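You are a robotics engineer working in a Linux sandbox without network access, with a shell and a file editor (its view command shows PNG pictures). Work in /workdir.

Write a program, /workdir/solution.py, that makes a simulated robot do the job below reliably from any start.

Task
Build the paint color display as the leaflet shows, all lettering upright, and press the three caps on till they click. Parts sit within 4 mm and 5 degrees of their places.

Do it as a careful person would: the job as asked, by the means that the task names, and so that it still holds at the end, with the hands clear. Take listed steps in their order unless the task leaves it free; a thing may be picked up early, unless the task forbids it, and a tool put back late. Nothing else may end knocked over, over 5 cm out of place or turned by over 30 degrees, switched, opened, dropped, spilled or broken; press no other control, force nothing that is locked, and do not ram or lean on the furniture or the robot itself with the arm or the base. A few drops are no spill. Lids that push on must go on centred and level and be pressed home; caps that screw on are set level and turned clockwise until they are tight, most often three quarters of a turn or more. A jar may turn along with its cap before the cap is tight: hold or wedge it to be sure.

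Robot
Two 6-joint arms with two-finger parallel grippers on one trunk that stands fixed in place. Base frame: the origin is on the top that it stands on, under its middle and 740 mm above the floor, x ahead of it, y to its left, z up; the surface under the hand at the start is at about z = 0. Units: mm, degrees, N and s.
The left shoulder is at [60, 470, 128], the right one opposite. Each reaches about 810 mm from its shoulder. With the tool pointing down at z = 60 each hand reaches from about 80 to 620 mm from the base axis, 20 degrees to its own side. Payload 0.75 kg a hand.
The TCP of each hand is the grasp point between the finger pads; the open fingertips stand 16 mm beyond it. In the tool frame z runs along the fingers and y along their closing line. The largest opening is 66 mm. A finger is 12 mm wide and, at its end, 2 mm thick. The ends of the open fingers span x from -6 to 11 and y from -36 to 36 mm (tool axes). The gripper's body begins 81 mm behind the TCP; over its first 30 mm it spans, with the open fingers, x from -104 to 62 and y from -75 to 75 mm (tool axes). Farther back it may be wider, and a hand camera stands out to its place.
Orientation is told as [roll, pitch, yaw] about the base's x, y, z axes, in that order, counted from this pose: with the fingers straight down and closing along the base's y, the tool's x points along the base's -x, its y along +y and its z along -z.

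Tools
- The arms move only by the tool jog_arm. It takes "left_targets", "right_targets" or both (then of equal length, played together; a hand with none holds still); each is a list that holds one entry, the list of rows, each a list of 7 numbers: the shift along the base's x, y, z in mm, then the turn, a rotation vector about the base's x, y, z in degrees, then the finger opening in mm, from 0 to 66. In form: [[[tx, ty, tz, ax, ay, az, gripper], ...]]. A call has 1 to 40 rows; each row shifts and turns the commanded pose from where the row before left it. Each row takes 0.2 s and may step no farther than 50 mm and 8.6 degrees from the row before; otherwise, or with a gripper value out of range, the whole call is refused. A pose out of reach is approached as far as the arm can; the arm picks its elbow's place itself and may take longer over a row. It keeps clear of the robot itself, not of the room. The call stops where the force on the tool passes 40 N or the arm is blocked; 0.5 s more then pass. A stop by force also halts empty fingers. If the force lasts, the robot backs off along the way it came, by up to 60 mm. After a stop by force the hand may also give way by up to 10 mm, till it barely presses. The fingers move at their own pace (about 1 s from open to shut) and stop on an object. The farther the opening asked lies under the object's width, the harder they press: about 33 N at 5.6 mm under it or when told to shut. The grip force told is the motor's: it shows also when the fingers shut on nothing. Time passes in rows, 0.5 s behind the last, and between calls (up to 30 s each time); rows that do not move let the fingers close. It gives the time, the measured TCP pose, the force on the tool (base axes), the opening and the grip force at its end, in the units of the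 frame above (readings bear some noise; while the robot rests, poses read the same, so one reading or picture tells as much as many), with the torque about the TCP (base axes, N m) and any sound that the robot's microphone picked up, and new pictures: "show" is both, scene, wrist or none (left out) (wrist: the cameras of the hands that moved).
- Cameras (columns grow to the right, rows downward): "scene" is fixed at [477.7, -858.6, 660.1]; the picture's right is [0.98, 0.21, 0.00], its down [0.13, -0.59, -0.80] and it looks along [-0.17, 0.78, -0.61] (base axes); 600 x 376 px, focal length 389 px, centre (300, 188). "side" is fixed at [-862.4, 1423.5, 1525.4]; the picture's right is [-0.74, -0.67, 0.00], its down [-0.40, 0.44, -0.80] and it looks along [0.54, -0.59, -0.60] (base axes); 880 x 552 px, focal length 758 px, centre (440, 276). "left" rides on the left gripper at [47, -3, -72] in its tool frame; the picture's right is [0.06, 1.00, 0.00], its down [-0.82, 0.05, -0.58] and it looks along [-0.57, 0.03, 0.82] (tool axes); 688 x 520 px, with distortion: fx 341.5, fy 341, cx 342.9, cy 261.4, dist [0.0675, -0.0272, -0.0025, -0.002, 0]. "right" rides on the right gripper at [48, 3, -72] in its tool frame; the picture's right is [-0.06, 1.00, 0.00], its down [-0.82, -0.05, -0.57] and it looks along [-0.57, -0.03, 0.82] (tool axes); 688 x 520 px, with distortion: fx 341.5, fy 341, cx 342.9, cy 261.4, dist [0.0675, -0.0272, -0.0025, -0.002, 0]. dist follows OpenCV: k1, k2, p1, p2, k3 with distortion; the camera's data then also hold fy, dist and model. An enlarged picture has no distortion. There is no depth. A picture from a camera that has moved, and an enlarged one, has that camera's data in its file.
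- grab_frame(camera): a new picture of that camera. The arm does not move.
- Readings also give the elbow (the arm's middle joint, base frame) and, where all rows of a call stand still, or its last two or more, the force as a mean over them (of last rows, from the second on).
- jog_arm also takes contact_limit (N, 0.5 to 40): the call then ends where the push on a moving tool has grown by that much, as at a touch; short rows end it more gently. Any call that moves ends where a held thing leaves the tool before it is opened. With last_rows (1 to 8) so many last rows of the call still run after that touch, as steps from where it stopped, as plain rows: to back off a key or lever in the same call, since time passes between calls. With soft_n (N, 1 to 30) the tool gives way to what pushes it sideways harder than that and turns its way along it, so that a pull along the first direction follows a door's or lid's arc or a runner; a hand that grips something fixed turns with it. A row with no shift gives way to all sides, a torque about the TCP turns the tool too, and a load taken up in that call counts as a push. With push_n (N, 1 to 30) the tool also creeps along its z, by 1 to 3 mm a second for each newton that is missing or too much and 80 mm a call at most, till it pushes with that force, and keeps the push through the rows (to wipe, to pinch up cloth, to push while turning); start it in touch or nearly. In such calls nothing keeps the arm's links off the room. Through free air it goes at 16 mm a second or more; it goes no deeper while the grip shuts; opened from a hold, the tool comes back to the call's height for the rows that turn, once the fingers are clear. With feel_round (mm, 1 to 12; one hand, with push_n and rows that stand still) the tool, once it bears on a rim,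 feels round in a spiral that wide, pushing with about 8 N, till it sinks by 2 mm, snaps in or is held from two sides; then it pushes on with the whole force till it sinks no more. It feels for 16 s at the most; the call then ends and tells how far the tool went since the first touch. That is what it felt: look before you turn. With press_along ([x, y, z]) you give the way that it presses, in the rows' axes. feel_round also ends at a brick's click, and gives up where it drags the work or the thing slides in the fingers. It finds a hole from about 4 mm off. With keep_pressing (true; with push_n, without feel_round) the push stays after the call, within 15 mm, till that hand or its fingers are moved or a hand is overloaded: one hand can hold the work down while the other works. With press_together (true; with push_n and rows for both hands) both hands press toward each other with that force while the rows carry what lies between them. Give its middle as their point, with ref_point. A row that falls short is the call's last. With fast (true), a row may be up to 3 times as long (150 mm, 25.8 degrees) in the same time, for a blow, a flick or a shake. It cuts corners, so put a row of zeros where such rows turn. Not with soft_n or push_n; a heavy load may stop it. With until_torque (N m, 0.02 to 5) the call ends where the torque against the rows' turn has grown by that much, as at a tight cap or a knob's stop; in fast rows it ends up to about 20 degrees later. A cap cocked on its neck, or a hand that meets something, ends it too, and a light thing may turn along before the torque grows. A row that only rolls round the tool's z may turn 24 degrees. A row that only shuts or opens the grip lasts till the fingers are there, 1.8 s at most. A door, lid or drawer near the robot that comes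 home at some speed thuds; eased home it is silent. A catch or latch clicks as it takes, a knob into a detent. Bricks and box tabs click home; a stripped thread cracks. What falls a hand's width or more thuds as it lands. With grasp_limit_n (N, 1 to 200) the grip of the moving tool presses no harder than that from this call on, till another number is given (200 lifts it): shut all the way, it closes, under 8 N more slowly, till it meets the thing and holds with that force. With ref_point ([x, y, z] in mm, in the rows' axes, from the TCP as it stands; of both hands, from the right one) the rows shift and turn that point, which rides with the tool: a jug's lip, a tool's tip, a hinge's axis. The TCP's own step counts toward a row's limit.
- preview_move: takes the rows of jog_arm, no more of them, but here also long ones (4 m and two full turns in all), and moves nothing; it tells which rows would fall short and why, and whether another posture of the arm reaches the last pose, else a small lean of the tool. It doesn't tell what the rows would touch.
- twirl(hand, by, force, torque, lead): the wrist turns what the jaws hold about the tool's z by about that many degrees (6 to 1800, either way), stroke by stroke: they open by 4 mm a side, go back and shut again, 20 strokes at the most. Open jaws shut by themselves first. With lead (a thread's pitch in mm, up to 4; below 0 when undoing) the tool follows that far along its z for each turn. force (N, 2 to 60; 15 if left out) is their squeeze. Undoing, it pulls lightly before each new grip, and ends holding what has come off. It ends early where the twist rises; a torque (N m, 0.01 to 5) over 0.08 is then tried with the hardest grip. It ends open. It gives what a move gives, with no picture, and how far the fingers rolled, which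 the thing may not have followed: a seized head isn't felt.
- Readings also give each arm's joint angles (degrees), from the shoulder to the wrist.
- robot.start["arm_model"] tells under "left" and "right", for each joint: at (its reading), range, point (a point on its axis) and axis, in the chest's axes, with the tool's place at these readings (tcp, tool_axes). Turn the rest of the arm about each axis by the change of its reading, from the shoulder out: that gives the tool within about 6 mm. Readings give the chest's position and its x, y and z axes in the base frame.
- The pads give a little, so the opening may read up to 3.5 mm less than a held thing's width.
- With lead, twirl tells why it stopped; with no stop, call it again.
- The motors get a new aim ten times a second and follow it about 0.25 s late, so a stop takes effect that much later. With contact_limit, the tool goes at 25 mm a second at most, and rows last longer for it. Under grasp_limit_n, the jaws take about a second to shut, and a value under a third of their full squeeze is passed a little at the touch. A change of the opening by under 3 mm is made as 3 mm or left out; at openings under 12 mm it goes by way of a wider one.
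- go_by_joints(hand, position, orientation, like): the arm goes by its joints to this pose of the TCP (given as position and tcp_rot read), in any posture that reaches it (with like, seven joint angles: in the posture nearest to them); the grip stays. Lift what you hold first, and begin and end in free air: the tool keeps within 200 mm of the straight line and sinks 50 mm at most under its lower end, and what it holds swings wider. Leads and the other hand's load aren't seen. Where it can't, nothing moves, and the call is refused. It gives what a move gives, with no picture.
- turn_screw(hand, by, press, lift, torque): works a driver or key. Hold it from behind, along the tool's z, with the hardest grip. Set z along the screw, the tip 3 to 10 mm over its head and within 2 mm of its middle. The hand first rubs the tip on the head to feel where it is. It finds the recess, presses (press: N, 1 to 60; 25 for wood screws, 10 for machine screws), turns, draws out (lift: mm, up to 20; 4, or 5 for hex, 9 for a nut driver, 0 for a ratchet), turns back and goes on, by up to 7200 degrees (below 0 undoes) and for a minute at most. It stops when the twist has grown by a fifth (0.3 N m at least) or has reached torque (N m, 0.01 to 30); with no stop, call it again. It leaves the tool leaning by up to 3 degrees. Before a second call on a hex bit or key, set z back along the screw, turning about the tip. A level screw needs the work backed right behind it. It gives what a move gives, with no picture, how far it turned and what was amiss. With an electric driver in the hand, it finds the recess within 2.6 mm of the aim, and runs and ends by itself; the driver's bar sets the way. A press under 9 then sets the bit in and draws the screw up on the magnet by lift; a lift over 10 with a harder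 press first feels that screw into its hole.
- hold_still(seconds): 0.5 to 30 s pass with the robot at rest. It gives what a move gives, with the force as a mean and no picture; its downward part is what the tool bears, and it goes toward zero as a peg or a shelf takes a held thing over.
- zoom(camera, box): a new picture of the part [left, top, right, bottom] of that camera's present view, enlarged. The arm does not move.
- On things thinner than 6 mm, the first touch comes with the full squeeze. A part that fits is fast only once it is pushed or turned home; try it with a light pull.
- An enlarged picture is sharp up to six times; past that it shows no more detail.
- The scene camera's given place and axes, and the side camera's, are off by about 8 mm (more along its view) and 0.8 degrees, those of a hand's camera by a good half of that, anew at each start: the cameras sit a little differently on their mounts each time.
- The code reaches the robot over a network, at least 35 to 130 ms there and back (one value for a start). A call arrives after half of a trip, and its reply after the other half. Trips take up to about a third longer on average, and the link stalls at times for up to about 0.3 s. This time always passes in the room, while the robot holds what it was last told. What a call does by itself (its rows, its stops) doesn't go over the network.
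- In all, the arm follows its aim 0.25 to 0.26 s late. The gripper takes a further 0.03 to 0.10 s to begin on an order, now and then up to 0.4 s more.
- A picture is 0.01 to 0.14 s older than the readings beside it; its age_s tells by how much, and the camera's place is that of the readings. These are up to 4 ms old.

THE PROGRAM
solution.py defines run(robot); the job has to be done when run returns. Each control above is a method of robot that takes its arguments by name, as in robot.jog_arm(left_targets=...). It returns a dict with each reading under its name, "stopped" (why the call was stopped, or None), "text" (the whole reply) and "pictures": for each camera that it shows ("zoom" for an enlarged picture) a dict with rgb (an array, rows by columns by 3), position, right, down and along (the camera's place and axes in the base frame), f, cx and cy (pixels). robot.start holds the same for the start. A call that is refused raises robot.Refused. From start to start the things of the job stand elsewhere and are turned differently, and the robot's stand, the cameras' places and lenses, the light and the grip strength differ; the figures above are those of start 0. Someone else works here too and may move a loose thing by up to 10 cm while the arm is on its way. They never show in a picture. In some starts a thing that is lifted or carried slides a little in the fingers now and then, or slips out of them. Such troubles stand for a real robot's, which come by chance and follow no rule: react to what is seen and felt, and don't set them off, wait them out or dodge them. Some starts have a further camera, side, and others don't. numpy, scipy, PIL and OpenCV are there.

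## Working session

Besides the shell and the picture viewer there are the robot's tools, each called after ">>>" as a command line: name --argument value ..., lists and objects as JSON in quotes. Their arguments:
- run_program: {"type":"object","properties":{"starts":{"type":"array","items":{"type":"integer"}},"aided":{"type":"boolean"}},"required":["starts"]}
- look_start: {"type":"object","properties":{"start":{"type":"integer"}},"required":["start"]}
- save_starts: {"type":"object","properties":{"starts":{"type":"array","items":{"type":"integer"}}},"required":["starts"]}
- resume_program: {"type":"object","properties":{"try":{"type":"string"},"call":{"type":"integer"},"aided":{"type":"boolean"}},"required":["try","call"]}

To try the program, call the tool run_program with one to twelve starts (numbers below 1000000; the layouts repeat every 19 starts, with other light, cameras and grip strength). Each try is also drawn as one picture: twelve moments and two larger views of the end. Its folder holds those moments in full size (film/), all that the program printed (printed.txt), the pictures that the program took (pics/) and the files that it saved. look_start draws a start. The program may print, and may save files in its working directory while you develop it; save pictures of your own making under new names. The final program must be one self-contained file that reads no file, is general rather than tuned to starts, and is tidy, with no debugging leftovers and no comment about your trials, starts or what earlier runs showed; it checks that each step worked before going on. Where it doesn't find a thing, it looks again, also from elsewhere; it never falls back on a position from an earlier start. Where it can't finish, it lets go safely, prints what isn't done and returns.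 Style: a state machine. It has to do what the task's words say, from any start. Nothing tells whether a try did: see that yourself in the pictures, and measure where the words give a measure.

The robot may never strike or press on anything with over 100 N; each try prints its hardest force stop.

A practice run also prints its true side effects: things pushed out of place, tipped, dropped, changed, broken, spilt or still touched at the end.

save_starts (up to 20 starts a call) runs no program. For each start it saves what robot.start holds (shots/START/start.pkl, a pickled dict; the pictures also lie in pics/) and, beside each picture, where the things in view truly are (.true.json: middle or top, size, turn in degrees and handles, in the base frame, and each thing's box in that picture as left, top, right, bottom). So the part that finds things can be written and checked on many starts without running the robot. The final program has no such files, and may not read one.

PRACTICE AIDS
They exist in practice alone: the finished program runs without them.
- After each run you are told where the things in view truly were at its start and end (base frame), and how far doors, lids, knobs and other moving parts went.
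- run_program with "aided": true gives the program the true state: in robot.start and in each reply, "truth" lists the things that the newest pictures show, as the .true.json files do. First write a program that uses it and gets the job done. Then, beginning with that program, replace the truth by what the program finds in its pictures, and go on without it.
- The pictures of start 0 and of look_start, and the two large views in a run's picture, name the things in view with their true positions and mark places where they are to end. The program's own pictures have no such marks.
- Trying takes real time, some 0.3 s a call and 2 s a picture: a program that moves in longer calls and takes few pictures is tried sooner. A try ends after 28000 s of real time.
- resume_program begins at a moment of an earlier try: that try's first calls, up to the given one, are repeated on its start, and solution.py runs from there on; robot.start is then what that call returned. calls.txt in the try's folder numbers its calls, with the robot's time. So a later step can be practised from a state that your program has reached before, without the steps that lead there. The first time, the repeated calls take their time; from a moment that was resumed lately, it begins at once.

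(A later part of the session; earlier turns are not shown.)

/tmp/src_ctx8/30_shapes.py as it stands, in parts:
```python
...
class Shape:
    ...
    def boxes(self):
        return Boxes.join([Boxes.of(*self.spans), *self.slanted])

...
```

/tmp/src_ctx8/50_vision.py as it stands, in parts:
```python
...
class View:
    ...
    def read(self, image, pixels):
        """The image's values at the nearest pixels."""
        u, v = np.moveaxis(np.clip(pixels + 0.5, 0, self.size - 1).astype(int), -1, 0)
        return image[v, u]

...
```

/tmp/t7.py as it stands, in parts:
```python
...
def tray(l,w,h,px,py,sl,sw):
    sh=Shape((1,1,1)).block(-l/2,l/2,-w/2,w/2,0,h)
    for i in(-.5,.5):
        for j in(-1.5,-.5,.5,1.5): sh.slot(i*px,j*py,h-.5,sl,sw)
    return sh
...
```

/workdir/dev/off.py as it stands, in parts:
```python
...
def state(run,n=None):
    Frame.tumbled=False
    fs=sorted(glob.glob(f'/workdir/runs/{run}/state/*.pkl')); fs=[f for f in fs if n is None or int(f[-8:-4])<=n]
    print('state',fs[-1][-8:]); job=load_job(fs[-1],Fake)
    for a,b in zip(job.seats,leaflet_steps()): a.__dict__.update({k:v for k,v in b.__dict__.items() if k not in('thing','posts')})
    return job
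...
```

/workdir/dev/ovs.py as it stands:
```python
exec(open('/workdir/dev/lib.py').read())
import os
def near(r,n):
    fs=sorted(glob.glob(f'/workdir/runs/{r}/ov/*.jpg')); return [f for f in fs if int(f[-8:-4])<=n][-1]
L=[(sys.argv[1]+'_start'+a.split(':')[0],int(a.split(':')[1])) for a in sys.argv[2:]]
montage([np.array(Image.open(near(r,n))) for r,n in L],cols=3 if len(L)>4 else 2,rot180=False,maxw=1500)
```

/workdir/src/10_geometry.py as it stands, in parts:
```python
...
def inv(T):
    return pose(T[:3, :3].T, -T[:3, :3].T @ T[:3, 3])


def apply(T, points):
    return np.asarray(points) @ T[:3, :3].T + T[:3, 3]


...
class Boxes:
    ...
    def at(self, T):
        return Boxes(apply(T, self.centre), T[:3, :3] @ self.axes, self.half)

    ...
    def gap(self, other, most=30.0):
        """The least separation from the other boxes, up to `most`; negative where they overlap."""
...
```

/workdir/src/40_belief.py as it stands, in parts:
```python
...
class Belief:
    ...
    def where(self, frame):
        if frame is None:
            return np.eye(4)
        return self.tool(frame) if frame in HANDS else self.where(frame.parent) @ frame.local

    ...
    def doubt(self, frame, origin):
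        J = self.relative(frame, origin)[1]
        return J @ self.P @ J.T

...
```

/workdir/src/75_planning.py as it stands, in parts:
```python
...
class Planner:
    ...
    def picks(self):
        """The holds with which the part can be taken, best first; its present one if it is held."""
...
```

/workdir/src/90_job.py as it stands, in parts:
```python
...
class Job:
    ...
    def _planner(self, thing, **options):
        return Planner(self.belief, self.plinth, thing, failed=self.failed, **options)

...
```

```bash
cd /workdir; cat src/55_finding.py src/57_eyes.py
```

```text
# ---------------------------------------------------------------------------- finding things by colour

# Log ratios red/green and blue/green and log brightness, against the table's: means, deviations.
COLOURS = {"table": (0.0, 0.0, -0.1, 0.022, 0.025, 0.25), "red": (0.72, 0.06, -0.7, 0.17, 0.05, 0.35),
           "black": (-0.07, 0.16, -1.1, 0.05, 0.08, 0.35), "orange": (0.5, -0.58, -0.45, 0.07, 0.11, 0.35),
           "blue": (-0.43, 0.4, -0.45, 0.12, 0.08, 0.35), "yellow": (0.1, -0.78, -0.3, 0.05, 0.16, 0.35),
           "green": (-0.38, -0.28, -0.5, 0.1, 0.07, 0.35), "white": (-0.07, 0.11, 0.2, 0.025, 0.03, 0.3),
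           "pink": (0.28, 0.21, -0.05, 0.06, 0.045, 0.35), "cream": (-0.01, -0.095, 0.05, 0.022, 0.033, 0.33),
           "pale": (0.09, -0.135, -0.05, 0.025, 0.03, 0.27), "dark": (0.19, -0.1, -0.75, 0.08, 0.12, 0.33)}
PAINT = {"leaflet": ["dark"], "tray": ["pale", "cream"], "holder": ["pale", "cream"], "plinth": ["dark"],
         "post": ["dark"], "rail": ["dark"], "sign": ["cream"], "cap": ["white"], "fingers": ["black"]}

# The ways in which each kind can rest on the table, and how closely it then keeps to them.
FLAT, HALF_TURN = turn(X * 90 * DEG), turn(Z * np.pi)
RESTS = {"leaflet": [shift(Z * PLAN_HEIGHT)], "tray": [shift(Z * 8)], "holder": [shift(Z * HOLDER_TOP)],
         "plinth": [shift(Z * 17)], "rail": [shift(Z * 6)], "cap": [shift(Z * 11.5)],
         "post": [shift(Z * 88), shift(Z * 11) @ FLAT, shift(Z * 12) @ turn(Y * 90 * DEG)],
         "slat": [shift(Z * 18), shift(Z * 5) @ FLAT], "sign": [shift(Z * 20), shift(Z * 5) @ FLAT]}
UPSET = {"cap": [shift(Z * 11.5) @ FLAT, shift(Z * 12) @ turn(X * 158 * DEG)], "rail": [shift(Z * 14) @ FLAT]}
LEVEL, PROPPED = spread([60, 60, 0.3], [0.1, 0.1, 30]), spread([60, 60, 7], [3, 3, 30])
RAISED, TILTED = spread([60, 60, 12], [1, 1, 30]), spread([60, 60, 15], [10, 10, 30])
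RESTING = {"slat": PROPPED, "sign": PROPPED, "post": PROPPED, "cap": spread([60, 60, 0.5], 0.1)}
SOLITARY, LETTERED = ("slat", "sign", "cap"), ("slat", "sign")
ZONE = np.array([[-20, -640], [700, 640]])


def paint(thing):
    return PAINT.get(thing.kind, [thing.name])


def in_own_axes(covariance, T):
    """A covariance along the axes that T is given in, turned to T's own axes."""
    A = adjoint(pose(T[:3, :3].T))
    return A @ covariance @ A.T


def rests(thing):
    """The poses to search a thing in, each with how closely it keeps to it."""
    if not thing.tumbled:
        return [(rest, RESTING.get(thing.kind, LEVEL)) for rest in RESTS[thing.kind]]
    ways = [(0, spread([60, 60, 2], [0.1, 0.1, 30])), (25, RAISED)] + [(0, TILTED), (30, TILTED)] * (thing.kind != "cap")
    return [(shift(Z * lift) @ rest, leeway)
            for rest in RESTS[thing.kind] + UPSET.get(thing.kind, []) for lift, leeway in ways]


def table_tint(belief, view):
    """The most common tint where a view should show the table; None if it shows too little."""
    grid = np.c_[np.random.default_rng(0).uniform([0, -600], [520, 600], (6000, 2)), np.zeros(6000)]
    points = apply(inv(belief.where(belief.camera[view.camera])), grid)
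    pixels = view.pixels(points)
    seen = view.read(view.tints, pixels[(points[:, 2] > 30) & view.read(view.valid, pixels)])
    if len(seen) < 300:
        return None
    seen = seen[seen[:, 2] > np.percentile(seen[:, 2], 75) - 0.4]
    tint = np.median(seen, 0)
    for width in (0.06, 0.04, 0.03):
        near = np.linalg.norm(seen[:, :2] - tint[:2], axis=1) < width
        tint = np.median(seen[near], 0) if near.any() else tint
    return tint


class Scan:
    """A view's pixels, sorted by colour."""

    def __init__(self, belief, view, table):
        self.belief, self.view = belief, view
        tints = view.tints - table.astype(np.float32)
        costs = [((tints - model[:3]) / model[3:]) ** 2 @ np.ones(3, np.float32) + 2 * np.log(model[3:]).sum()
                 for model in np.array(list(COLOURS.values()), np.float32)]
        self.labels = np.argmin(costs, 0)
        self.blind = self._mask(["black"]) | ~view.valid

    @property
    def eye(self):
        return self.belief.where(self.belief.camera[self.view.camera])

    def _mask(self, colours):
        return np.isin(list(COLOURS), colours)[self.labels] & self.view.valid

    def mask(self, thing):
        return self._mask(paint(thing))

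    def _cover(self, shape, poses, votes):
        """For each pose, the votes of the pixels that the shape covers, and their number."""
        points, normals = shape.skin
        poses = inv(self.eye) @ poses
        R = poses[:, :3, :3].transpose(0, 2, 1)
        points = points @ R + poses[:, None, :3, 3]
        depth = np.maximum(points[..., 2], 30)
        area = np.maximum(-((normals @ R) * points).sum(2), 0) * self.view.f ** 2 / depth ** 3
        return (area * self.view.read(votes, self.view.pixels(points))).sum(1), area.sum(1)

    def _taken(self, thing, pixels):
        """Which pixels show other known things of the colour of a tumbled part that has no lettering."""
        if thing.kind in LETTERED or not thing.tumbled:
            return np.zeros(len(pixels), bool)
        unlike = [other for other in self.belief.things if other is thing or paint(other) != paint(thing)]
        ends = apply(self.eye, self.view.rays(pixels) * 1500)
        return self.belief.thing_boxes(unlike).grown(3).hide(self.eye[:3, 3], ends)

    def fill(self, thing, T):
        """The share of a thing's visible surface that has its colour, and the visible share."""
        points, normals = thing.shape.skin
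        points = apply(T, points)
        area = np.maximum((unit(self.eye[:3, 3] - points) * (normals @ T[:3, :3].T)).sum(1), 0)
        pixels = self.view.pixels(apply(inv(self.eye), points))
        coloured = self.view.read(self.mask(thing), pixels)
        shown = (coloured | ~self.view.read(self.blind, pixels)) & ~self.belief.screens(
            self.view.camera, thing).hide(self.eye[:3, 3], points, 3.0)
        own = (coloured & shown) * (1 - 0.35 * self._taken(thing, pixels))
        return area @ own / (area @ shown + 1e-9), area @ shown / area.sum()

    def lettering(self, thing, T):
        """1 if a part at T shows its lettering upright, -1 if upside down, 0 if blank; None if not to be told.

        The lettering is a band of fine contrast that lies toward the upper edge of either face.
        """
        view, eye = self.view, apply(inv(T), self.eye[:3, 3])
        x, z = np.meshgrid(np.arange(-32, 32, 0.4), [-6, -5, -4, -3, 3, 4, 5, 6])
        points = apply(T, np.c_[x.ravel(), np.full(x.size, np.sign(eye[1]) * thing.shape.size[1] / 2), z.ravel()])
        pixels = view.pixels(apply(inv(self.eye), points))
        hidden = self.belief.screens(view.camera, thing).grown(3).hide(self.eye[:3, 3], points, 5.0)
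        usable = (view.read(view.valid, pixels) & ~hidden).reshape(x.shape).all(0)
        usable = usable[1:] & usable[:-1]
        if abs(unit(eye)[1]) < 0.25 or usable.mean() < 0.3 or view.f / np.linalg.norm(eye) < 2:
            return None
        tones = cv2.remap(view.tones, pixels.reshape(*x.shape, 2).astype(np.float32), None, cv2.INTER_LINEAR)
        lower, upper = (np.diff(tones.mean(2))[:, usable] ** 2).reshape(2, -1).mean(1) + 0.012
        return 1 if upper > 5 * lower else -1 if lower > 5 * upper else 0 if lower + upper < 0.04 else None

    def candidates(self, thing):
        """Where the thing would match a patch of its colour: overlap, pose as seen and as at rest."""
        rng, eye, found = np.random.default_rng(0), self.eye[:3, 3], []
        screens = self.belief.screens(self.view.camera, thing).grown(3)
        mask = cv2.morphologyEx(self.mask(thing).astype(np.uint8), cv2.MORPH_OPEN, np.ones((2, 2)))
        grid = np.mgrid[:self.view.size[1]:4, :self.view.size[0]:4][::-1]
        taken = self._taken(thing, grid.reshape(2, -1).T).reshape(grid[0].shape).astype(np.uint8)
        taken = cv2.resize(taken, mask.shape[::-1], interpolation=cv2.INTER_NEAREST)
        votes, mask = np.where(mask, 1.0 - 0.65 * taken, 0.85 * self.blind - 1.0), mask * (1 - taken)
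        _, patches, stats, _ = cv2.connectedComponentsWithStats(mask)
        for patch in np.flatnonzero(stats[:, 4] > 25)[1:]:
            rays = self.view.rays(rng.choice(np.argwhere(patches == patch), 60)[:, ::-1]) @ self.eye[:3, :3].T
            for rest, leeway in rests(thing):
                depth = (rest[2, 3] - eye[2]) / np.minimum(rays[:, 2], -0.05)
                places = eye + rays * depth[:, None]
                places = places[((places[:, :2] > ZONE[0]) & (places[:, :2] < ZONE[1])).all(1)]
                extent = np.sort(thing.shape.size) * self.view.f / np.median(depth)
                if len(places) and stats[patch, 4] > 0.25 * extent[0] * extent[2]:
                    places = places[~screens.hide(eye, places, 8.0)]
                    if len(places) >= 6:
                        total, area, *poses = self._climb(thing, rest, leeway is TILTED, places, votes, rng)
                        if total > 0.45 * max(area, stats[patch, 4] * (thing.kind in SOLITARY)):
                            found.append((total / max(area, stats[patch, 4]), *poses, leeway))
        return sorted(found, key=lambda entry: -entry[0])[:12 if thing.tumbled else 5]

    def _climb(self, thing, rest, tilted, places, votes, rng):
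        """Searches place, range, heading and any tilt for the most votes; gives votes, area and poses."""
        trials = np.array([(x, y, 0, yaw, 0, 0) for x, y, _ in places[:25]
                           for yaw in (np.arange(12) + rng.uniform()) * 30 * DEG])
        scales = [*[thing.shape.size.max()] * 2, 6.0, 2.0, *[2.0 * tilted] * 2]
        for width in np.geomspace(0.12, 0.01, 14 if tilted else 7):
            poses = np.tile(np.eye(4), (len(trials), 1, 1))
            poses[:, :3, :3] = Rotation.from_euler("ZYX", trials[:, 3:]).as_matrix() @ rest[:3, :3]
            poses[:, :2, 3], poses[:, 2, 3] = trials[:, :2], rest[2, 3]
            poses[:, :3, 3] += unit(self.eye[:3, 3] - poses[:, :3, 3]) * 25 * np.tanh(trials[:, 2:3])
            total, area = self._cover(thing.shape, poses, votes)
            best = np.argsort(-total * (1 - 0.1 * (trials[:, 4:] ** 2).sum(1)))[:6]
            steps = rng.normal(0, width, (120, 6)) * scales * rng.integers(0, 2, (120, 6))
            trials = np.vstack([trials[best], trials[best].repeat(20, 0) + steps])
        T, heading = poses[best[0]], trials[0, 3]
        sight = T[:3, 3] - self.eye[:3, 3]
        rested = pose(rot(Z * heading) @ rest[:3, :3], T[:3, 3] + sight * (rest[2, 3] - T[2, 3]) / sight[2])
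        return total[best[0]], area[best[0]], T, rested
# ---------------------------------------------------------------------------- keeping track of the things

class Eyes:
    """Takes pictures and feeds what they show to the belief."""

    def __init__(self, robot, belief):
        self.robot, self.belief = robot, belief
        self.frames = {camera: View(camera, robot.start["pictures"][camera]) for camera in belief.camera}
        self.tables = {camera: [] for camera in belief.camera}
        self.fronts = {thing: 0.0 for thing in belief.things if thing.kind in ("plinth", "holder")}
        self.unread = set()    # parts whose lettering has not been made out yet
        self.trust = collections.defaultdict(float)    # a thing's best fit, less its later absences
        for view in self.frames.values():
            self._note_table(view)

    def _note_table(self, view):
        tint = table_tint(self.belief, view)
        if tint is not None:
            self.tables[view.camera].append(tint)

    def _scan(self, view):
        tints = self.tables[view.camera] or sum(self.tables.values(), [])
        return Scan(self.belief, view, np.median(tints, 0))

    def wide(self, camera, calibrating=False):
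        view = View(camera, self.robot.grab_frame(camera=camera)["pictures"][camera])
        if calibrating:
            self._note_table(view)
        scan = self._scan(view)
        if camera in HANDS and self.belief.opening[camera] > OPEN - 0.5:
            self.track(scan, self.belief.fingers[camera])
        return scan

    def close(self, camera, points, margin):
        """An enlarged view of some points with `margin` mm round them; None if they are out of view."""
        frame = self.frames[camera]
        points = apply(inv(self.belief.where(self.belief.camera[camera])), points)
        pixels = frame.pixels(points)
        if points[:, 2].min() < 30 or not frame.read(frame.valid, pixels).any():
            return None
        pixels = np.clip(pixels, 0, frame.size)
        extent = np.ptp(pixels, axis=0) + 2 * margin * frame.f / points[:, 2].min()
        size = frame.size * np.clip((extent / frame.size).max(), 1 / 6, 1)
        corner = np.clip((pixels.min(0) + pixels.max(0) - size) / 2, 0, frame.size - size)
        box = [int(value) for value in (*corner, *(corner + size))]
        return self._scan(View(camera, self.robot.zoom(camera=camera, box=box)["pictures"]["zoom"]))

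    @staticmethod
    def _started(scan, thing, seen, slack=0.0):
        """A fit that starts from a pose which the colours suggest, and has to agree with them."""
        fit = Fit(scan, thing, slack)
        fit.run(inv(scan.eye) @ seen)
        fit.filled, fit.shown = scan.fill(thing, scan.eye @ fit.pose)
        barred = Boxes.join([ARM_FEET.grown(30 * Z), MAST, *[TABLE] * scan.belief.surveyed])
        sunk = thing.kind in SOLITARY and thing.shape.boxes.at(scan.eye @ fit.pose).gap(barred) < -6
        if fit.filled < 0.72 or fit.shown < 0.5 or fit.surprise > 5 or sunk:
            fit.support = 0.0
        return fit

    def _from_colours(self, scan, thing, slack=0.0):
        return [self._started(scan, thing, self._nearest_twin(thing, seen), slack)
                for _, seen, _, _ in scan.candidates(thing)]

    def _nearest_twin(self, thing, T):
        """Of the poses in which a thing looks as in T, the one nearest to its believed pose."""
        believed = self.belief.where(thing)
        if thing.kind == "cap":
            return pose(believed[:3, :3], T[:3, 3])
        return min((T @ turn(axis * np.pi) for axis in (0 * X, X, Y, Z)), key=lambda twin: apart(twin, believed)[1])

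    def track(self, scan, thing, slack=None):
        """Refines the pose of a known thing; says whether it was seen, or None if out of sight.

        With slack, a poor fit gives way to a clearly better one that far off.
        """
        fit = Fit(scan, thing)
        vagueness = fit.vagueness()
        if vagueness is None:
            return None
        fit.run()
        if vagueness > 8 and thing.kind != "fingers" and thing.parent is None:
            fit = max(self._from_colours(scan, thing) + [self._started(scan, thing, scan.eye @ fit.pose)],
                      key=lambda fit: fit.merit)
        if fit.surprise > 5:
            fit.support = 0.0
        if slack is not None and fit.support < 0.75:
            loose = Fit(scan, thing, slack)
            loose.run()
            rivals = [self._started(scan, thing, scan.eye @ loose.pose, slack)]
            rivals += self._from_colours(scan, thing, slack) if thing.parent is None else []
            rival = max(rivals, key=lambda fit: fit.merit)
            if rival.support > max(fit.support + 0.13, 0.58) and (
                    rival.filled > scan.fill(thing, scan.eye @ fit.pose)[0] - 0.02):
                fit = rival
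        if fit.support < (0.72 if thing.kind == "fingers" else 0.48):
            return False
        fit.accept()
        self.trust[thing] = max(self.trust[thing], fit.support)
        return True

    def review(self, scan, thing):
        """Tracks a thing that may have been shoved on the table or have slid in the fingers."""
        if thing.parent in HANDS:
            return self.track(scan, thing, in_own_axes(spread([6, 0.3, 6], [0.5, 10, 0.5]), thing.local))
        if thing.parent is None:
            leeway = TILTED if thing.tumbled else RESTING.get(thing.kind, LEVEL)
            shoved = spread([45, 45, 0.3], [0.1, 0.1, 25]) + leeway * np.diag([0, 0, 1, 1, 1, 0])
            return self.track(scan, thing, in_own_axes(shoved, thing.local))
        return self.track(scan, thing)

    def find_among(self, scan, thing, places):
        """Finds a part near one of some poses in its parent's frame; the first is the likeliest."""
        belief, best = self.belief, (0.45, None, thing.local)
        for place in places:
            filled, shown = scan.fill(thing, belief.where(thing.parent) @ place)
            if filled > 0.7 and shown > 0.3:
                thing.local = place
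                fit = Fit(scan, thing, spread([0.3, 0.3, 2.0], [0.5, 1.5, 0.5]))
                worth = fit.run() + (-0.05 if place is not places[0] else 0.14 if filled > 0.85 else 0.06)
                say('among', round(place[2, 3] - places[0][2, 3]), np.round([filled, shown, fit.support], 2))
                if worth > best[0] and fit.surprise < 5 and fit.posterior[2, 2] < 0.8:
                    best = (worth, fit, place)
        _, fit, thing.local = best
        if fit:
            fit.accept()
        return bool(fit)

    def settle(self, thing):
        """Takes in that a small part with nothing else under it rests flat on the table."""
        T = thing.local
        axis = abs(T[2, :3]).argmax()
        rested = pose(rot(np.cross(T[:3, axis] * np.sign(T[2, axis]), Z)) @ T[:3, :3],
                      [*T[:2, 3], thing.shape.size[axis] / 2])
        far, turned = apart(T, rested)
        if far < 15 and turned < 9 * DEG and thing.shape.boxes.at(rested).gap(self.belief.thing_boxes([thing])) > 1:
            self.belief.constrain(thing, None, rested, in_own_axes(LEVEL, rested))

    def _shaken(self, scan, fit):
        """The best of some more fits that start round a given one."""
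        for jolt in np.random.default_rng(0).multivariate_normal(np.zeros(6), spread(3, 8), 6):
            fit = max(fit, self._started(scan, fit.thing, scan.eye @ fit.pose @ twist(jolt)), key=lambda fit: fit.merit)
        return fit

    def _oddness(self, thing, T):
        """How unlikely it is that a tumbled part lies so: askew, in the air, or sunk into table or plinth."""
        boxes, parts = thing.shape.boxes.at(T), [other for other in self.belief.things if other.kind != "plinth"]
        to_firm, to_any = (boxes.gap(Boxes.join([TABLE, self.belief.thing_boxes(without)])) for without in (parts, [thing]))
        return 0.1 * (max(to_any, -to_firm) / 8) ** 2 + 0.5 * (1 - abs(thing.local[2, :3] @ T[2, :3]))

    def _best_find(self, scan, thing, near=None):
        """The best fit of a thing anywhere in a view or near a point, and its pose at rest with its doubt."""
        belief, best, small = self.belief, (0.0, None, None), thing.kind in SOLITARY
        leaflet = belief.thing_boxes([other for other in belief.things if other.kind != "leaflet"])
        for overlap, seen, rested, leeway in scan.candidates(thing):
            if near is not None and np.linalg.norm(rested[:2, 3] - near[0]) > near[1]:
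                continue
            headings = 2 if thing.kind in ("plinth", "holder", "post") else 1
            for angle in np.arange(0, 360, 30 if thing.kind == "cap" and rested[2, 2] < 0.5 else 360 / headings) * DEG:
                rest = veered(rested, angle), in_own_axes(leeway, veered(rested, angle))
                belief.put(thing, None, *rest)
                fit = self._started(scan, thing, veered(seen, angle))
                if thing.tumbled and thing.kind != "cap":
                    fit = self._shaken(scan, fit)
                T = scan.eye @ fit.pose
                if small and thing.shape.boxes.at(T).gap(leaflet) < -8 * thing.tumbled:
                    continue
                if fit.support > (0.42 if small else 0.6) and fit.shown > (0.75 if small else 0.6):
                    worth = fit.support + overlap - (self._oddness(thing, T) if thing.tumbled else 0)
                    best = max(best, (worth, fit, rest), key=lambda entry: entry[0])
        thing.known = False
        return best[1:]

    def discover(self, scan, thing):
        """Searches a wide view for a thing that is unknown or in doubt.

        A small one has to stand an enlarged look as well, and lettering outweighs any fit without.
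        """
        belief, lettering = self.belief, None
        before = thing.local, thing.known, belief.P.copy()
        fit, rest = self._best_find(scan, thing)
        if fit and thing.kind in SOLITARY:
            scan = self.close(scan.view.camera, apply(scan.eye @ fit.pose, thing.shape.skin[0]), 25)
            fit, rest = self._best_find(scan, thing, (rest[0][:2, 3], 40)) if scan else (None, None)
        if fit and thing.kind in LETTERED:
            lettering = scan.lettering(thing, scan.eye @ fit.pose)
        if not fit or lettering == 0 or before[1] and not lettering and fit.support < self.trust[thing] + 0.08:
            thing.local, thing.known, belief.P = before
            return False
        belief.put(thing, None, *rest)
        fit.accept()
        self.trust[thing] = fit.support
        if thing.kind in LETTERED:
            self.unread.add(thing)
            self.read_upright(scan, thing)
        for content in belief.things:
            content.known |= content.parent is thing
        return True

    def missing(self):
        """The things that are unknown, or have tumbled and are not made sure of yet."""
        return [thing for thing in self.belief.things if not thing.known or thing.tumbled and thing in self.unread]

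    def _check_front(self, scan, fixture):
        """Turns a fixture round if its slots and contents fit better that way, over all views."""
        parts, hits = [thing for thing in self.belief.things if fixture in (thing, thing.parent)], []
        for _ in range(2):
            fits = [Fit(scan, part) for part in parts]
            hits.append(sum((fit.run() - 0.35) * fit.count for fit in fits))
            self.belief.turn_round(fixture, HALF_TURN)
        self.fronts[fixture] += hits[0] - hits[1]
        if self.fronts[fixture] < 0:
            self.fronts[fixture] *= -1
            self.belief.turn_round(fixture, HALF_TURN)

    def read_upright(self, scan, thing):
        """Puts right which edge of a lettered part is the upper one, if the lettering shows."""
        verdict = scan.lettering(thing, self.belief.where(thing))
        if verdict:
            self.unread.discard(thing)
        if verdict == -1:
            self.belief.turn_round(thing, turn(Y * np.pi))

    def study(self, camera, calibrating=False):
        """Tracks the known things in a wide view and searches it for the others.

        Gives the scan and the things that should have shown in it but did not.
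        """
        scan, things = self.wide(camera, calibrating), self.belief.things
        for fixture, evidence in self.fronts.items():
            if fixture.known and evidence < 150:
                self._check_front(scan, fixture)
        waiting = [thing for thing in things if thing.known and thing.parent not in HANDS]
        waiting = [thing for thing in waiting if thing.kind == "rail" or self.track(scan, thing) is False]
        unseen = [thing for thing in waiting if self.review(scan, thing) is False]
        for thing in unseen:
            self.trust[thing] -= 0.05
        for thing in things:
            doubted = thing in unseen and (thing.tumbled or thing.kind in SOLITARY and self.trust[thing] < 0.55)
            wanted = doubted or not thing.known or thing in self.unread
            if thing.parent is None and wanted and self.discover(scan, thing) and thing in unseen:
                unseen.remove(thing)
        return scan, unseen
```

```bash
cd /workdir; python dev/ovs.py 038 93:485 93:489 93:493 93:568 93:576 93:583; grep -v '^ *$' runs/038_start93/printed.txt | grep FOUND; grep -h "FOUND \[" runs/038_start*/printed.txt | cut -c1-150; grep -v '^ *$' runs/038_start93/printed.txt | awk -F'[][ ]' '/^\[/{n=$2} n>=600 && n<=700' | grep -E "white|STATE" | grep -v TRUTH | cut -c1-150 | tail -22
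```

```text
[91 113s] FOUND [] {'plinth': 164, 'holder': 193} ['white', 'sign', 'green', 'red']
[497 926s] REFOUND white [239. 425.  19.] t3 nearest ('white sample slat', [242.0, 424.0, 22.0], 0)
[583 1109s] REFOUND white [237. 425.  19.] t0 nearest ('white sample slat', [242.0, 424.0, 22.0], 0)
[87 114s] FOUND [] {'plinth': 152, 'holder': 183} ['white', 'sign', 'blue']
[89 115s] FOUND [] {'plinth': 168, 'holder': 307} ['black', 'sign']
[84 112s] FOUND [] {'plinth': 152, 'holder': 233} []
[85 109s] FOUND [] {'plinth': 152, 'holder': 238} ['white', 'green']
[86 117s] FOUND [] {'plinth': 158, 'holder': 271} []
[74 112s] FOUND [] {'plinth': 163, 'holder': 343} []
[77 109s] FOUND [] {'plinth': 165, 'holder': 291} ['white']
[91 113s] FOUND [] {'plinth': 164, 'holder': 193} ['white', 'sign', 'green', 'red']
[78 110s] FOUND [] {'plinth': 152, 'holder': 195} ['white']
[640 1224s]   pic639 left f342 left:0.91/0.1 plinth:0.65/0.7/1.5mm tray:0.90/0.6/0.4mm !post:0.48/0.5/0.1mm white:0.68/0.4/0.2mm rail:0.50/0.8/0.3mm !
[644 1234s]   pic643 left f342 left:0.93/0.1 plinth:0.82/0.3/0.5mm tray:0.88/0.7/0.4mm leaflet:0.88/0.2/0.1mm post:0.56/0.4/0.1mm sign:0.76/1.0/0.6mm 
[648 1242s]   pic647 left f342 left:0.98/0.1 tray:0.83/0.4/0.3mm white:0.73/0.2/0.1mm pink:0.77/0.8/0.3mm
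[653 1255s] STATE pick 9 white white 1.0 Lx0p12 seat  cpu 218
[657 1262s]   pic656 left f342 left:0.91/0.1 tray:0.83/0.4/0.4mm white:0.64/1.0/0.2mm
[661 1270s]   pic658 left f674 white:0.87/0.5/1.5mm
[662 1270s]   pic661 left f342 left:0.78/0.0 tray:0.81/0.5/0.4mm white:0.57/3.5/4.5mm
[666 1278s]   pic663 left f749 !white:0.84/1.4/0.8mm
[667 1278s]   pic666 left f342 left:0.90/0.0 tray:0.82/0.3/0.2mm white:0.74/1.4/3.3mm white:0.77/0.6/0.9mm
[675 1293s]   pic667 left f678 white:0.85/0.2/0.4mm
[675 1293s] STATE hover 9 white white 0.0 Lx-2p12 seat  cpu 225
[682 1314s]   pic679 scene f3099 plinth:0.65/0.1/0.0mm !post:0.45/1.4/0.1mm post:0.51/2.1/0.2mm white:0.76/1.6/2.0mm
[686 1330s]   pic682 right f666 post:0.79/0.9/1.3mm post:0.70/1.0/0.2mm white:0.79/2.9/2.4mm
[686 1330s]   pic686 right f519 plinth:0.80/0.4/0.6mm post:0.79/0.3/0.1mm post:0.79/1.0/0.1mm white:0.65/1.3/0.4mm
[697 1341s]   pic690 right f674 plinth:0.86/0.4/0.1mm post:0.78/0.4/0.0mm post:0.70/0.7/0.1mm white:0.56/1.3/0.6mm
[697 1341s]   pic697 right f758 plinth:0.84/1.2/0.3mm post:0.79/1.2/0.1mm post:0.69/0.8/0.1mm white:0.53/0.6/0.2mm
```

View /tmp/m.png

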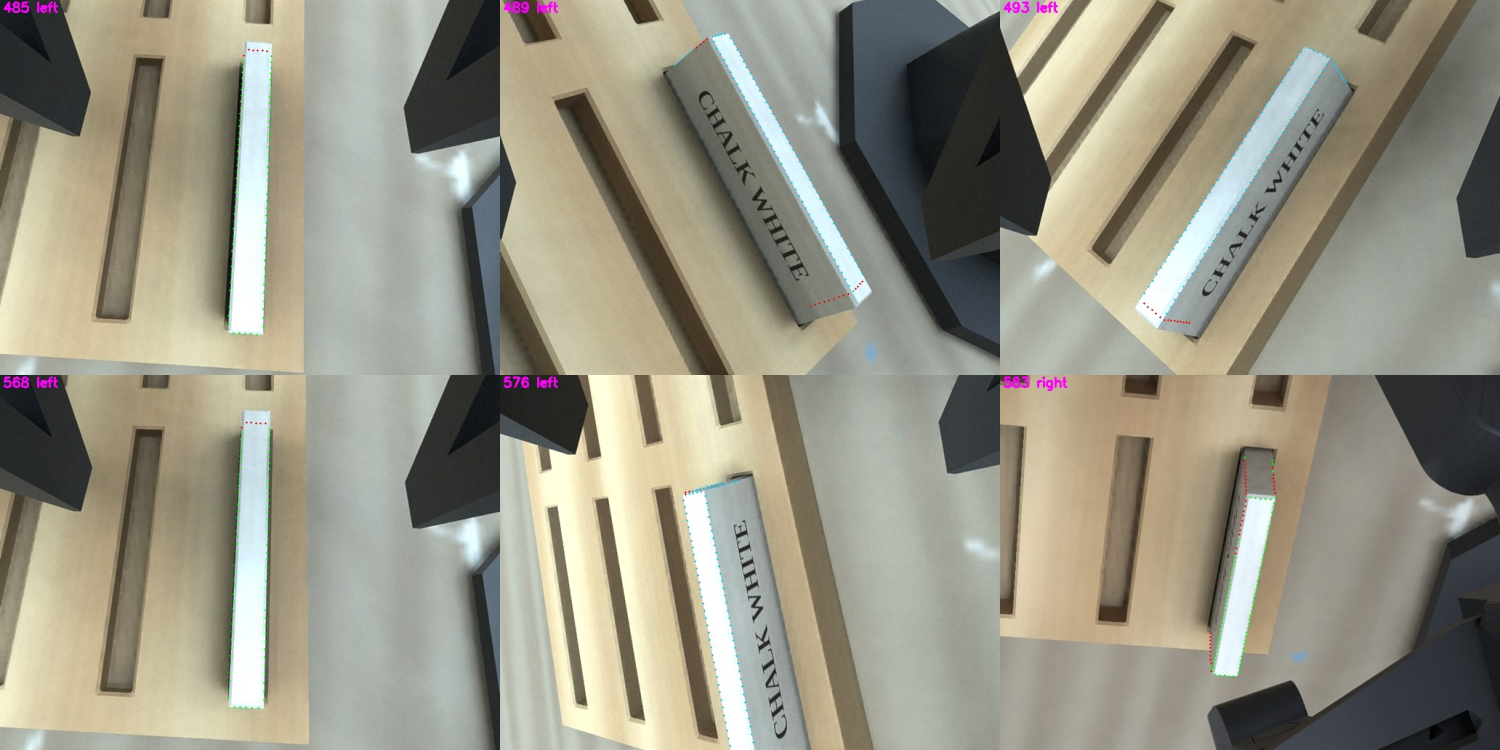

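```bash
cd /workdir; sed -n '/^PLINTH_TOP\|^POST_\|^HOLDER/,$p' src/30_shapes.py | head -120; cat src/50_vision.py | sed -n '/class Fit/,$p'
```

```text
POST_PITCH, POST_ROW, SLOT_ROW, SLOT_DEPTH, PLINTH_TOP = 100.0, 14.0, -32.0, 12.0, 17.0
TENON, POST_BODY, PIN = 23.0, 130.0, 23.0
POST_FOOT = TENON - 88.0
POST_TOP = POST_FOOT + POST_BODY
HOLDER_PITCH, HOLDER_ROW, HOLDER_TOP = 66.0, 24.0, 14.4
TRAY_SLOTS = [(108.0 * i, 42.0 * j) for i in (-0.5, 0.5) for j in (-1.5, -0.5, 0.5, 1.5)]
TRAY_FLOOR = 6.0
SHEET, PLAN_HEIGHT = turn(X * 60 * DEG), 43.5


def plank_shape(length, thickness, height, bevels):
    return Shape((length, thickness, height)).block(
        -length / 2, length / 2, -thickness / 2, thickness / 2, -height / 2, height / 2, bevels=bevels, foot_doubt=0.3)


def plinth_shape():
    shape = Shape((270, 100, 34)).block(-135, 135, -50, 50, -17, 17, foot_doubt=1.0)
    for k in (-1, 0, 1):
        shape.slot(k * POST_PITCH, POST_ROW, 16.2, 18.6, 12.6)
    return shape.slot(0, SLOT_ROW, 16.2, 122, 9.6)


def holder_shape():
    shape = Shape((190, 100, 2 * HOLDER_TOP)).block(-95, 95, -50, 50, -HOLDER_TOP, HOLDER_TOP, foot_doubt=1.0)
    return shape.slot(0, -28, HOLDER_TOP - 0.8, 122, 9.6)


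def tray_shape():
    shape = Shape((220, 164, 16)).block(-110, 110, -82, 82, -8, 8, foot_doubt=1.0)
    for x, y in TRAY_SLOTS:
        shape.slot(x, y, 7.2, 90.4, 11.2)
    return shape


def post_shape():
    shape = Shape((24, 22, 176))
    shape.block(-12, 12, -11, -5.7, POST_FOOT, POST_TOP, bevels=(0.2, 0.2, 0.2), foot_doubt=0.3)
    shape.block(-12, 12, 5.7, 11, POST_FOOT, POST_TOP, bevels=(0.2, 0.2, 0.2), foot_doubt=0.3)
    shape.edges = [edge for edge in shape.edges if 11 in abs(edge[[1, 4]])]
    shape.solid(-5.5, 5.5, -5.7, 5.7, POST_FOOT, POST_TOP)
    shape.block(-9, 9, -6, 6, -88, POST_FOOT, bevels=(1.8, 0.0, 0.0))
    shape.solid(-3.5, 3.5, -3.5, 3.5, POST_TOP, 88)
    return shape.lathe([(4, POST_TOP), (4, 82), (3, 86), (1.5, 88)])


def rail_shape():
    return Shape((240, 28, 12)).block(-120, 120, -14, 14, -6, 6, foot_doubt=0.3)


def cap_shape():
    return Shape((23, 23, 23)).solid(-10, 10, -10, 10, -11.5, 11.5).lathe(
        [(9, -11.5), (11.5, -7.4), (11.5, 3.5), (8.6, 9.3), (3.5, 11.5)])


def leaflet_shape():
    """The sheet on its easel, from the middle of its dark plan view, by which it is found."""
    shape = Shape((138, 25, 44))
    for x0, x1, y0, y1 in ((-336, 84, -44.7, 257.3), (-69, 69, -25.2, 25.2)):
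        corners = apply(SHEET, [(x0, y0, 0), (x1, y0, 0), (x1, y1, 0), (x0, y1, 0)])
        shape.rim(corners, SHEET[:3, 2], doubt=1.0)
    shape.solid(-336, 84, -18, 168, -PLAN_HEIGHT, 4 - PLAN_HEIGHT)
    for z in np.arange(0, 201, 40):
        shape.solid(-326, 74, z * 0.577 + 6, 163, z - 40, z)
    shape.slanted.append(Boxes.of((-336, 84, -44.7, 257.3, -4, -0.5)).at(SHEET))
    shape.mark = Boxes.of((-69, 69, -25.2, 25.2, -0.1, 0.1)).at(SHEET)
    return shape


def fingers_shape():
    """The edges of the open fingers that stand out in their own hand's picture."""
    shape = Shape((12, 66, 60))
    for mirror, (start, end, out) in itertools.product(np.array([(1, 1, 1), (1, -1, 1)]), (
            ((-3.77, 33.34, 14), (-19.9, 37.92, -30), -X), ((-2, 33.44, 16.56), (6.5, 33.44, 16.56), Z - Y),
            ((7.71, 34.33, 14), (13.32, 47.6, -15), X))):
        shape.edge(start * mirror, end * mirror, -Z, Z + 0.3 * out * mirror)
    return shape


SHAPES = {"plinth": plinth_shape(), "holder": holder_shape(), "tray": tray_shape(), "leaflet": leaflet_shape(),
          "post": post_shape(), "rail": rail_shape(), "cap": cap_shape(), "fingers": fingers_shape(),
          "slat": plank_shape(88, 10, 32, (0.8, 0.5, 0.8)), "sign": plank_shape(120, 8, 32, (1.0, 0.0, 1.4))}
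class Fit:
    """Fits a thing's edges to a view.  Poses are those of the thing in the camera's frame."""

    def __init__(self, scan, thing, slack=0.0):
        belief, view, self.slack = scan.belief, scan.view, slack
        self.belief, self.view, self.thing, self.mask = belief, view, thing, scan.mask(thing)
        self.camera = belief.camera[view.camera]
        self.expected = belief.relative(thing, self.camera)[0]
        self.prior = belief.doubt(thing, self.camera) + slack
        self.screens = belief.screens(view.camera, thing).at(inv(belief.where(self.camera))).grown(0.5)
        self.pose, self.information, self.support, self.count = self.expected, None, 0.0, 0
        self.filled = self.shown = 1.0

    def _sample(self):
        """Lays points on the visible edges, with their normals in the picture and the Jacobian."""
        view, T, shape = self.view, self.pose, self.thing.shape
        scale = view.f / max(np.linalg.norm(T[:3, 3]), 80.0)
        eye = inv(T)[:3, 3]
        rows = shape.outline(eye, max(5 / scale, 2.0))
        points = apply(T, rows[:, :3])
        pixels = view.pixels(points)
        keep = (points[:, 2] > 25) & view.read(view.valid, pixels)
        if keep.any():
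            keep[keep] = ~(self.screens.hide(np.zeros(3), points[keep], 2.5)
                           | shape.boxes.grown(-0.9).hide(eye, rows[keep, :3]) & bool(shape.edges))
        tangents = view.pixels(points + 0.1 * rows[:, 3:6] @ T[:3, :3].T) - pixels
        keep &= np.linalg.norm(tangents, axis=1) > 0.025 * scale
        rows, points, self.pixels = rows[keep], points[keep], pixels[keep]
        self.normals = unit(tangents[keep])[:, ::-1] * [1, -1]
        slope = np.c_[self.normals, -(self.normals * points[:, :2]).sum(1) / points[:, 2]]
        slope = (slope * view.f / points[:, 2:]) @ T[:3, :3]
        self.J = np.c_[slope, np.cross(rows[:, :3], slope)]
        self.outward = np.sign((slope * rows[:, 6:9]).sum(1))
        self.edge = rows[:, 9].astype(int)
        self.bias = np.hypot(0.25, rows[:, 10] * view.f / points[:, 2])
        self.count = len(rows)
        return self.count >= 10

    def _likeness(self, offsets):
        """How well the colours on both sides of each step suit the edge, from 0 to 1."""
        sides = offsets[..., None] + [-4, -2, 2, 4]
        own = self.view.read(self.mask, self.pixels[:, None, None] + sides[..., None] * self.normals[:, None, None])
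        before, after, outward = own[..., :2].mean(2), own[..., 2:].mean(2), self.outward[:, None]
        return np.where(outward, np.maximum(outward * (before - after), 0), np.minimum(before, after))

    def _search(self, covariance, starts, rng):
        """Moves the pose to where most edge points meet a step, trying from many starts."""
        extent = np.sqrt(((self.J @ covariance) * self.J).sum(1))
        reach = int(np.clip(3 * np.percentile(extent, 92) + 3, 4, 90))
        offsets, strength = self.view.steps(self.pixels, self.normals, reach, 3 if reach < 12 else 6)
        clear = np.clip((strength - 0.12) / 0.5, 0, 1) ** 0.7 * (0.8 + 0.2 * np.minimum(strength / 3, 1))
        worth = clear * (0.35 + 0.65 * self._likeness(offsets))
        x = rng.multivariate_normal(np.zeros(6), covariance, starts, method="cholesky") * 1.2
        x[0] = 0
        stiffness, pull = np.linalg.inv(self.prior), untwist(inv(self.pose) @ self.expected)
        share = np.bincount(self.edge)[self.edge]
        outer = (self.J[:, :, None] * self.J[:, None]).reshape(-1, 36)
        for width in np.geomspace(max(reach / 6, 1.2), 0.7, 7):
            miss = offsets[None] - (x @ self.J.T)[..., None]
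            match = worth / (1 + miss ** 2 / (width ** 2 + 2 * self.bias[:, None] ** 2)) ** 2
            choice = match.argmax(2)[..., None]
            match, miss = (np.take_along_axis(a, choice, 2)[..., 0] for a in (match, miss))
            weight = match / (0.3 * width ** 2 + 0.5 * share * self.bias ** 2)
            information = (weight @ outer).reshape(-1, 6, 6)
            force = (weight * miss) @ self.J + (pull - x) @ stiffness
            x += np.linalg.solve(information + stiffness, force[..., None])[..., 0]
        score = (match / np.sqrt(share)).sum(1) - 0.25 * (((x - pull) @ stiffness) * (x - pull)).sum(1)
        best = score.argmax()
        self.pose, self.information = self.pose @ twist(x[best]), information[best]
        self.miss = miss[best]
        self.match = (clear / (1 + (offsets - (self.J @ x[best])[:, None]) ** 2
                               / (0.8 + 2 * self.bias[:, None] ** 2)) ** 2).max(1)
        self.support = self.match.mean()

    def vagueness(self):
        """By how many pixels the thing's edges may be off; None if they are out of sight."""
        return np.median(np.sqrt(((self.J @ self.prior) * self.J).sum(1))) if self._sample() else None

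    def run(self, start=None):
        """Searches round the expected pose, or near a given one; returns the edges' support."""
        rng, covariance = np.random.default_rng(0), self.prior
        if start is not None:
            sight = np.r_[unit(inv(start)[:3, 3]), 0, 0, 0]
            near = spread(1.5 + 0.04 * self.thing.shape.size, 3.0) + np.outer(sight, sight) * 15 ** 2
            gain = near @ np.linalg.inv(near + self.prior)
            self.pose, covariance = start @ twist(gain @ untwist(inv(start) @ self.expected)), near - gain @ near
        for starts, narrowing in ((120, 1.0), (30, 0.1), (10, 0.01), (1, 1e-4)):
            if not self._sample():
                self.support = 0.0
                break
            self._search((covariance + covariance.T) * narrowing / 2 + spread(1e-3, 1e-3), starts, rng)
        return self.support

    @property
    def surprise(self):
        """How far the fit lies from the expected pose, in standard deviations."""
        x = untwist(inv(self.expected) @ self.pose)
        return np.sqrt(x @ np.linalg.solve(self.prior, x))

    @property
    def posterior(self):
        return np.linalg.inv(self.information + np.linalg.inv(self.prior))

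    @property
    def merit(self):
        return self.support * self.filled ** 2 * np.sqrt(self.count) - 0.1 * self.surprise ** 2

    def accept(self):
        self.belief.loosen(self.thing, self.slack)
        self.belief.correct(self.thing, self.camera, self.pose, self.information)
```

```bash
cd /workdir; cat > /tmp/t1.py <<'E'
exec(open('/workdir/dev/off.py').read())
job=state('038_start92',342); b=job.belief; o=[t for t in b.things if t.name=='orange'][0]
print(b.where(o), np.sqrt(np.diag(b.doubt(o,None))) if 0 else '')
for t in b.things:
    if t is not o and t.known: 
        g=o.shape.boxes.at(b.where(o)).gap(t.shape.boxes.at(b.where(t)))
        if g<30: print(t.name,g,b.where(t)[:3,3])
print(len(job._planner(o).picks()))
for run in (84,85,86,87,90,92,93,94):
    job=state(f'038_start{run}',100); b=job.belief; tray=b.things[1]
    print(run,[(t.name,np.round(apply(inv(b.where(tray)),b.where(t)[:3,3])+[0,0,8],1).tolist()) for t in b.things if t.kind=='slat' and t.shape.boxes.at(b.where(t)).gap(tray.shape.boxes.at(b.where(tray)))<0])
E
python /tmp/t1.py | grep -v ^state;  grep -v '^ *$' runs/038_start92/printed.txt | awk -F'[][ ]' '/^\[/{n=$2} n<=345' | grep -E "orange" | grep -v TRUTH | sed -E 's/^(\[[0-9]+ [0-9]+s\] +pic[0-9]+ [a-z]+ f[0-9]+).* (!?orange:[^ ]*).*/\1 \2/' | cut -c1-100
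```

```text
[[  0.     1.    -0.01 330.56]
 [ -1.     0.    -0.01 392.69]
 [ -0.01   0.01   1.    16.34]
 [  0.     0.     0.     1.  ]] 
tray -16.251456944731967 [305.72 339.19   8.17]
white 26.231561816918962 [293.86 496.61  16.45]
0
84 [('black', [-54.0, 62.6, 23.8]), ('white', [-54.7, -63.0, 22.9]), ('pink', [53.7, -63.8, 23.0])]
85 [('orange', [-54.5, 20.6, 23.0])]
86 [('black', [-54.1, 63.1, 23.1])]
87 [('orange', [54.3, -21.4, 22.8])]
90 [('red', [53.7, -21.0, 23.2])]
92 [('red', [71.5, -21.0, 23.3]), ('orange', [-44.1, 18.0, 23.1])]
93 [('white', [-54.4, -63.3, 23.2])]
94 [('blue', [54.0, 21.1, 22.9])]
[51 77s]   pic48 left f1449 orange:0.80/0.2/6.5mm
[56 84s]   pic55 left f342 orange:0.73/1.9/4.1mm
[58 84s]   pic57 left f1934 orange:0.86/0.9/6.7mm
[64 95s]   pic61 left f342 orange:0.84/0.7/0.4mm
[65 95s]   pic64 left f342 orange:0.70/1.2/0.6mm
[71 104s]   pic68 left f342 orange:0.61/1.1/0.4mm
[75 109s]   pic74 scene f492 orange:0.64/0.3/0.1mm
[77 109s]   pic76 side f758 orange:0.77/0.5/7.7mm
[248 438s]   pic247 right f342 orange:0.84/1.3/3.7mm
[300 560s]   pic297 right f342 orange:0.90/0.7/14.1mm
[342 640s] STATE drag 5 orange cpu 94
```

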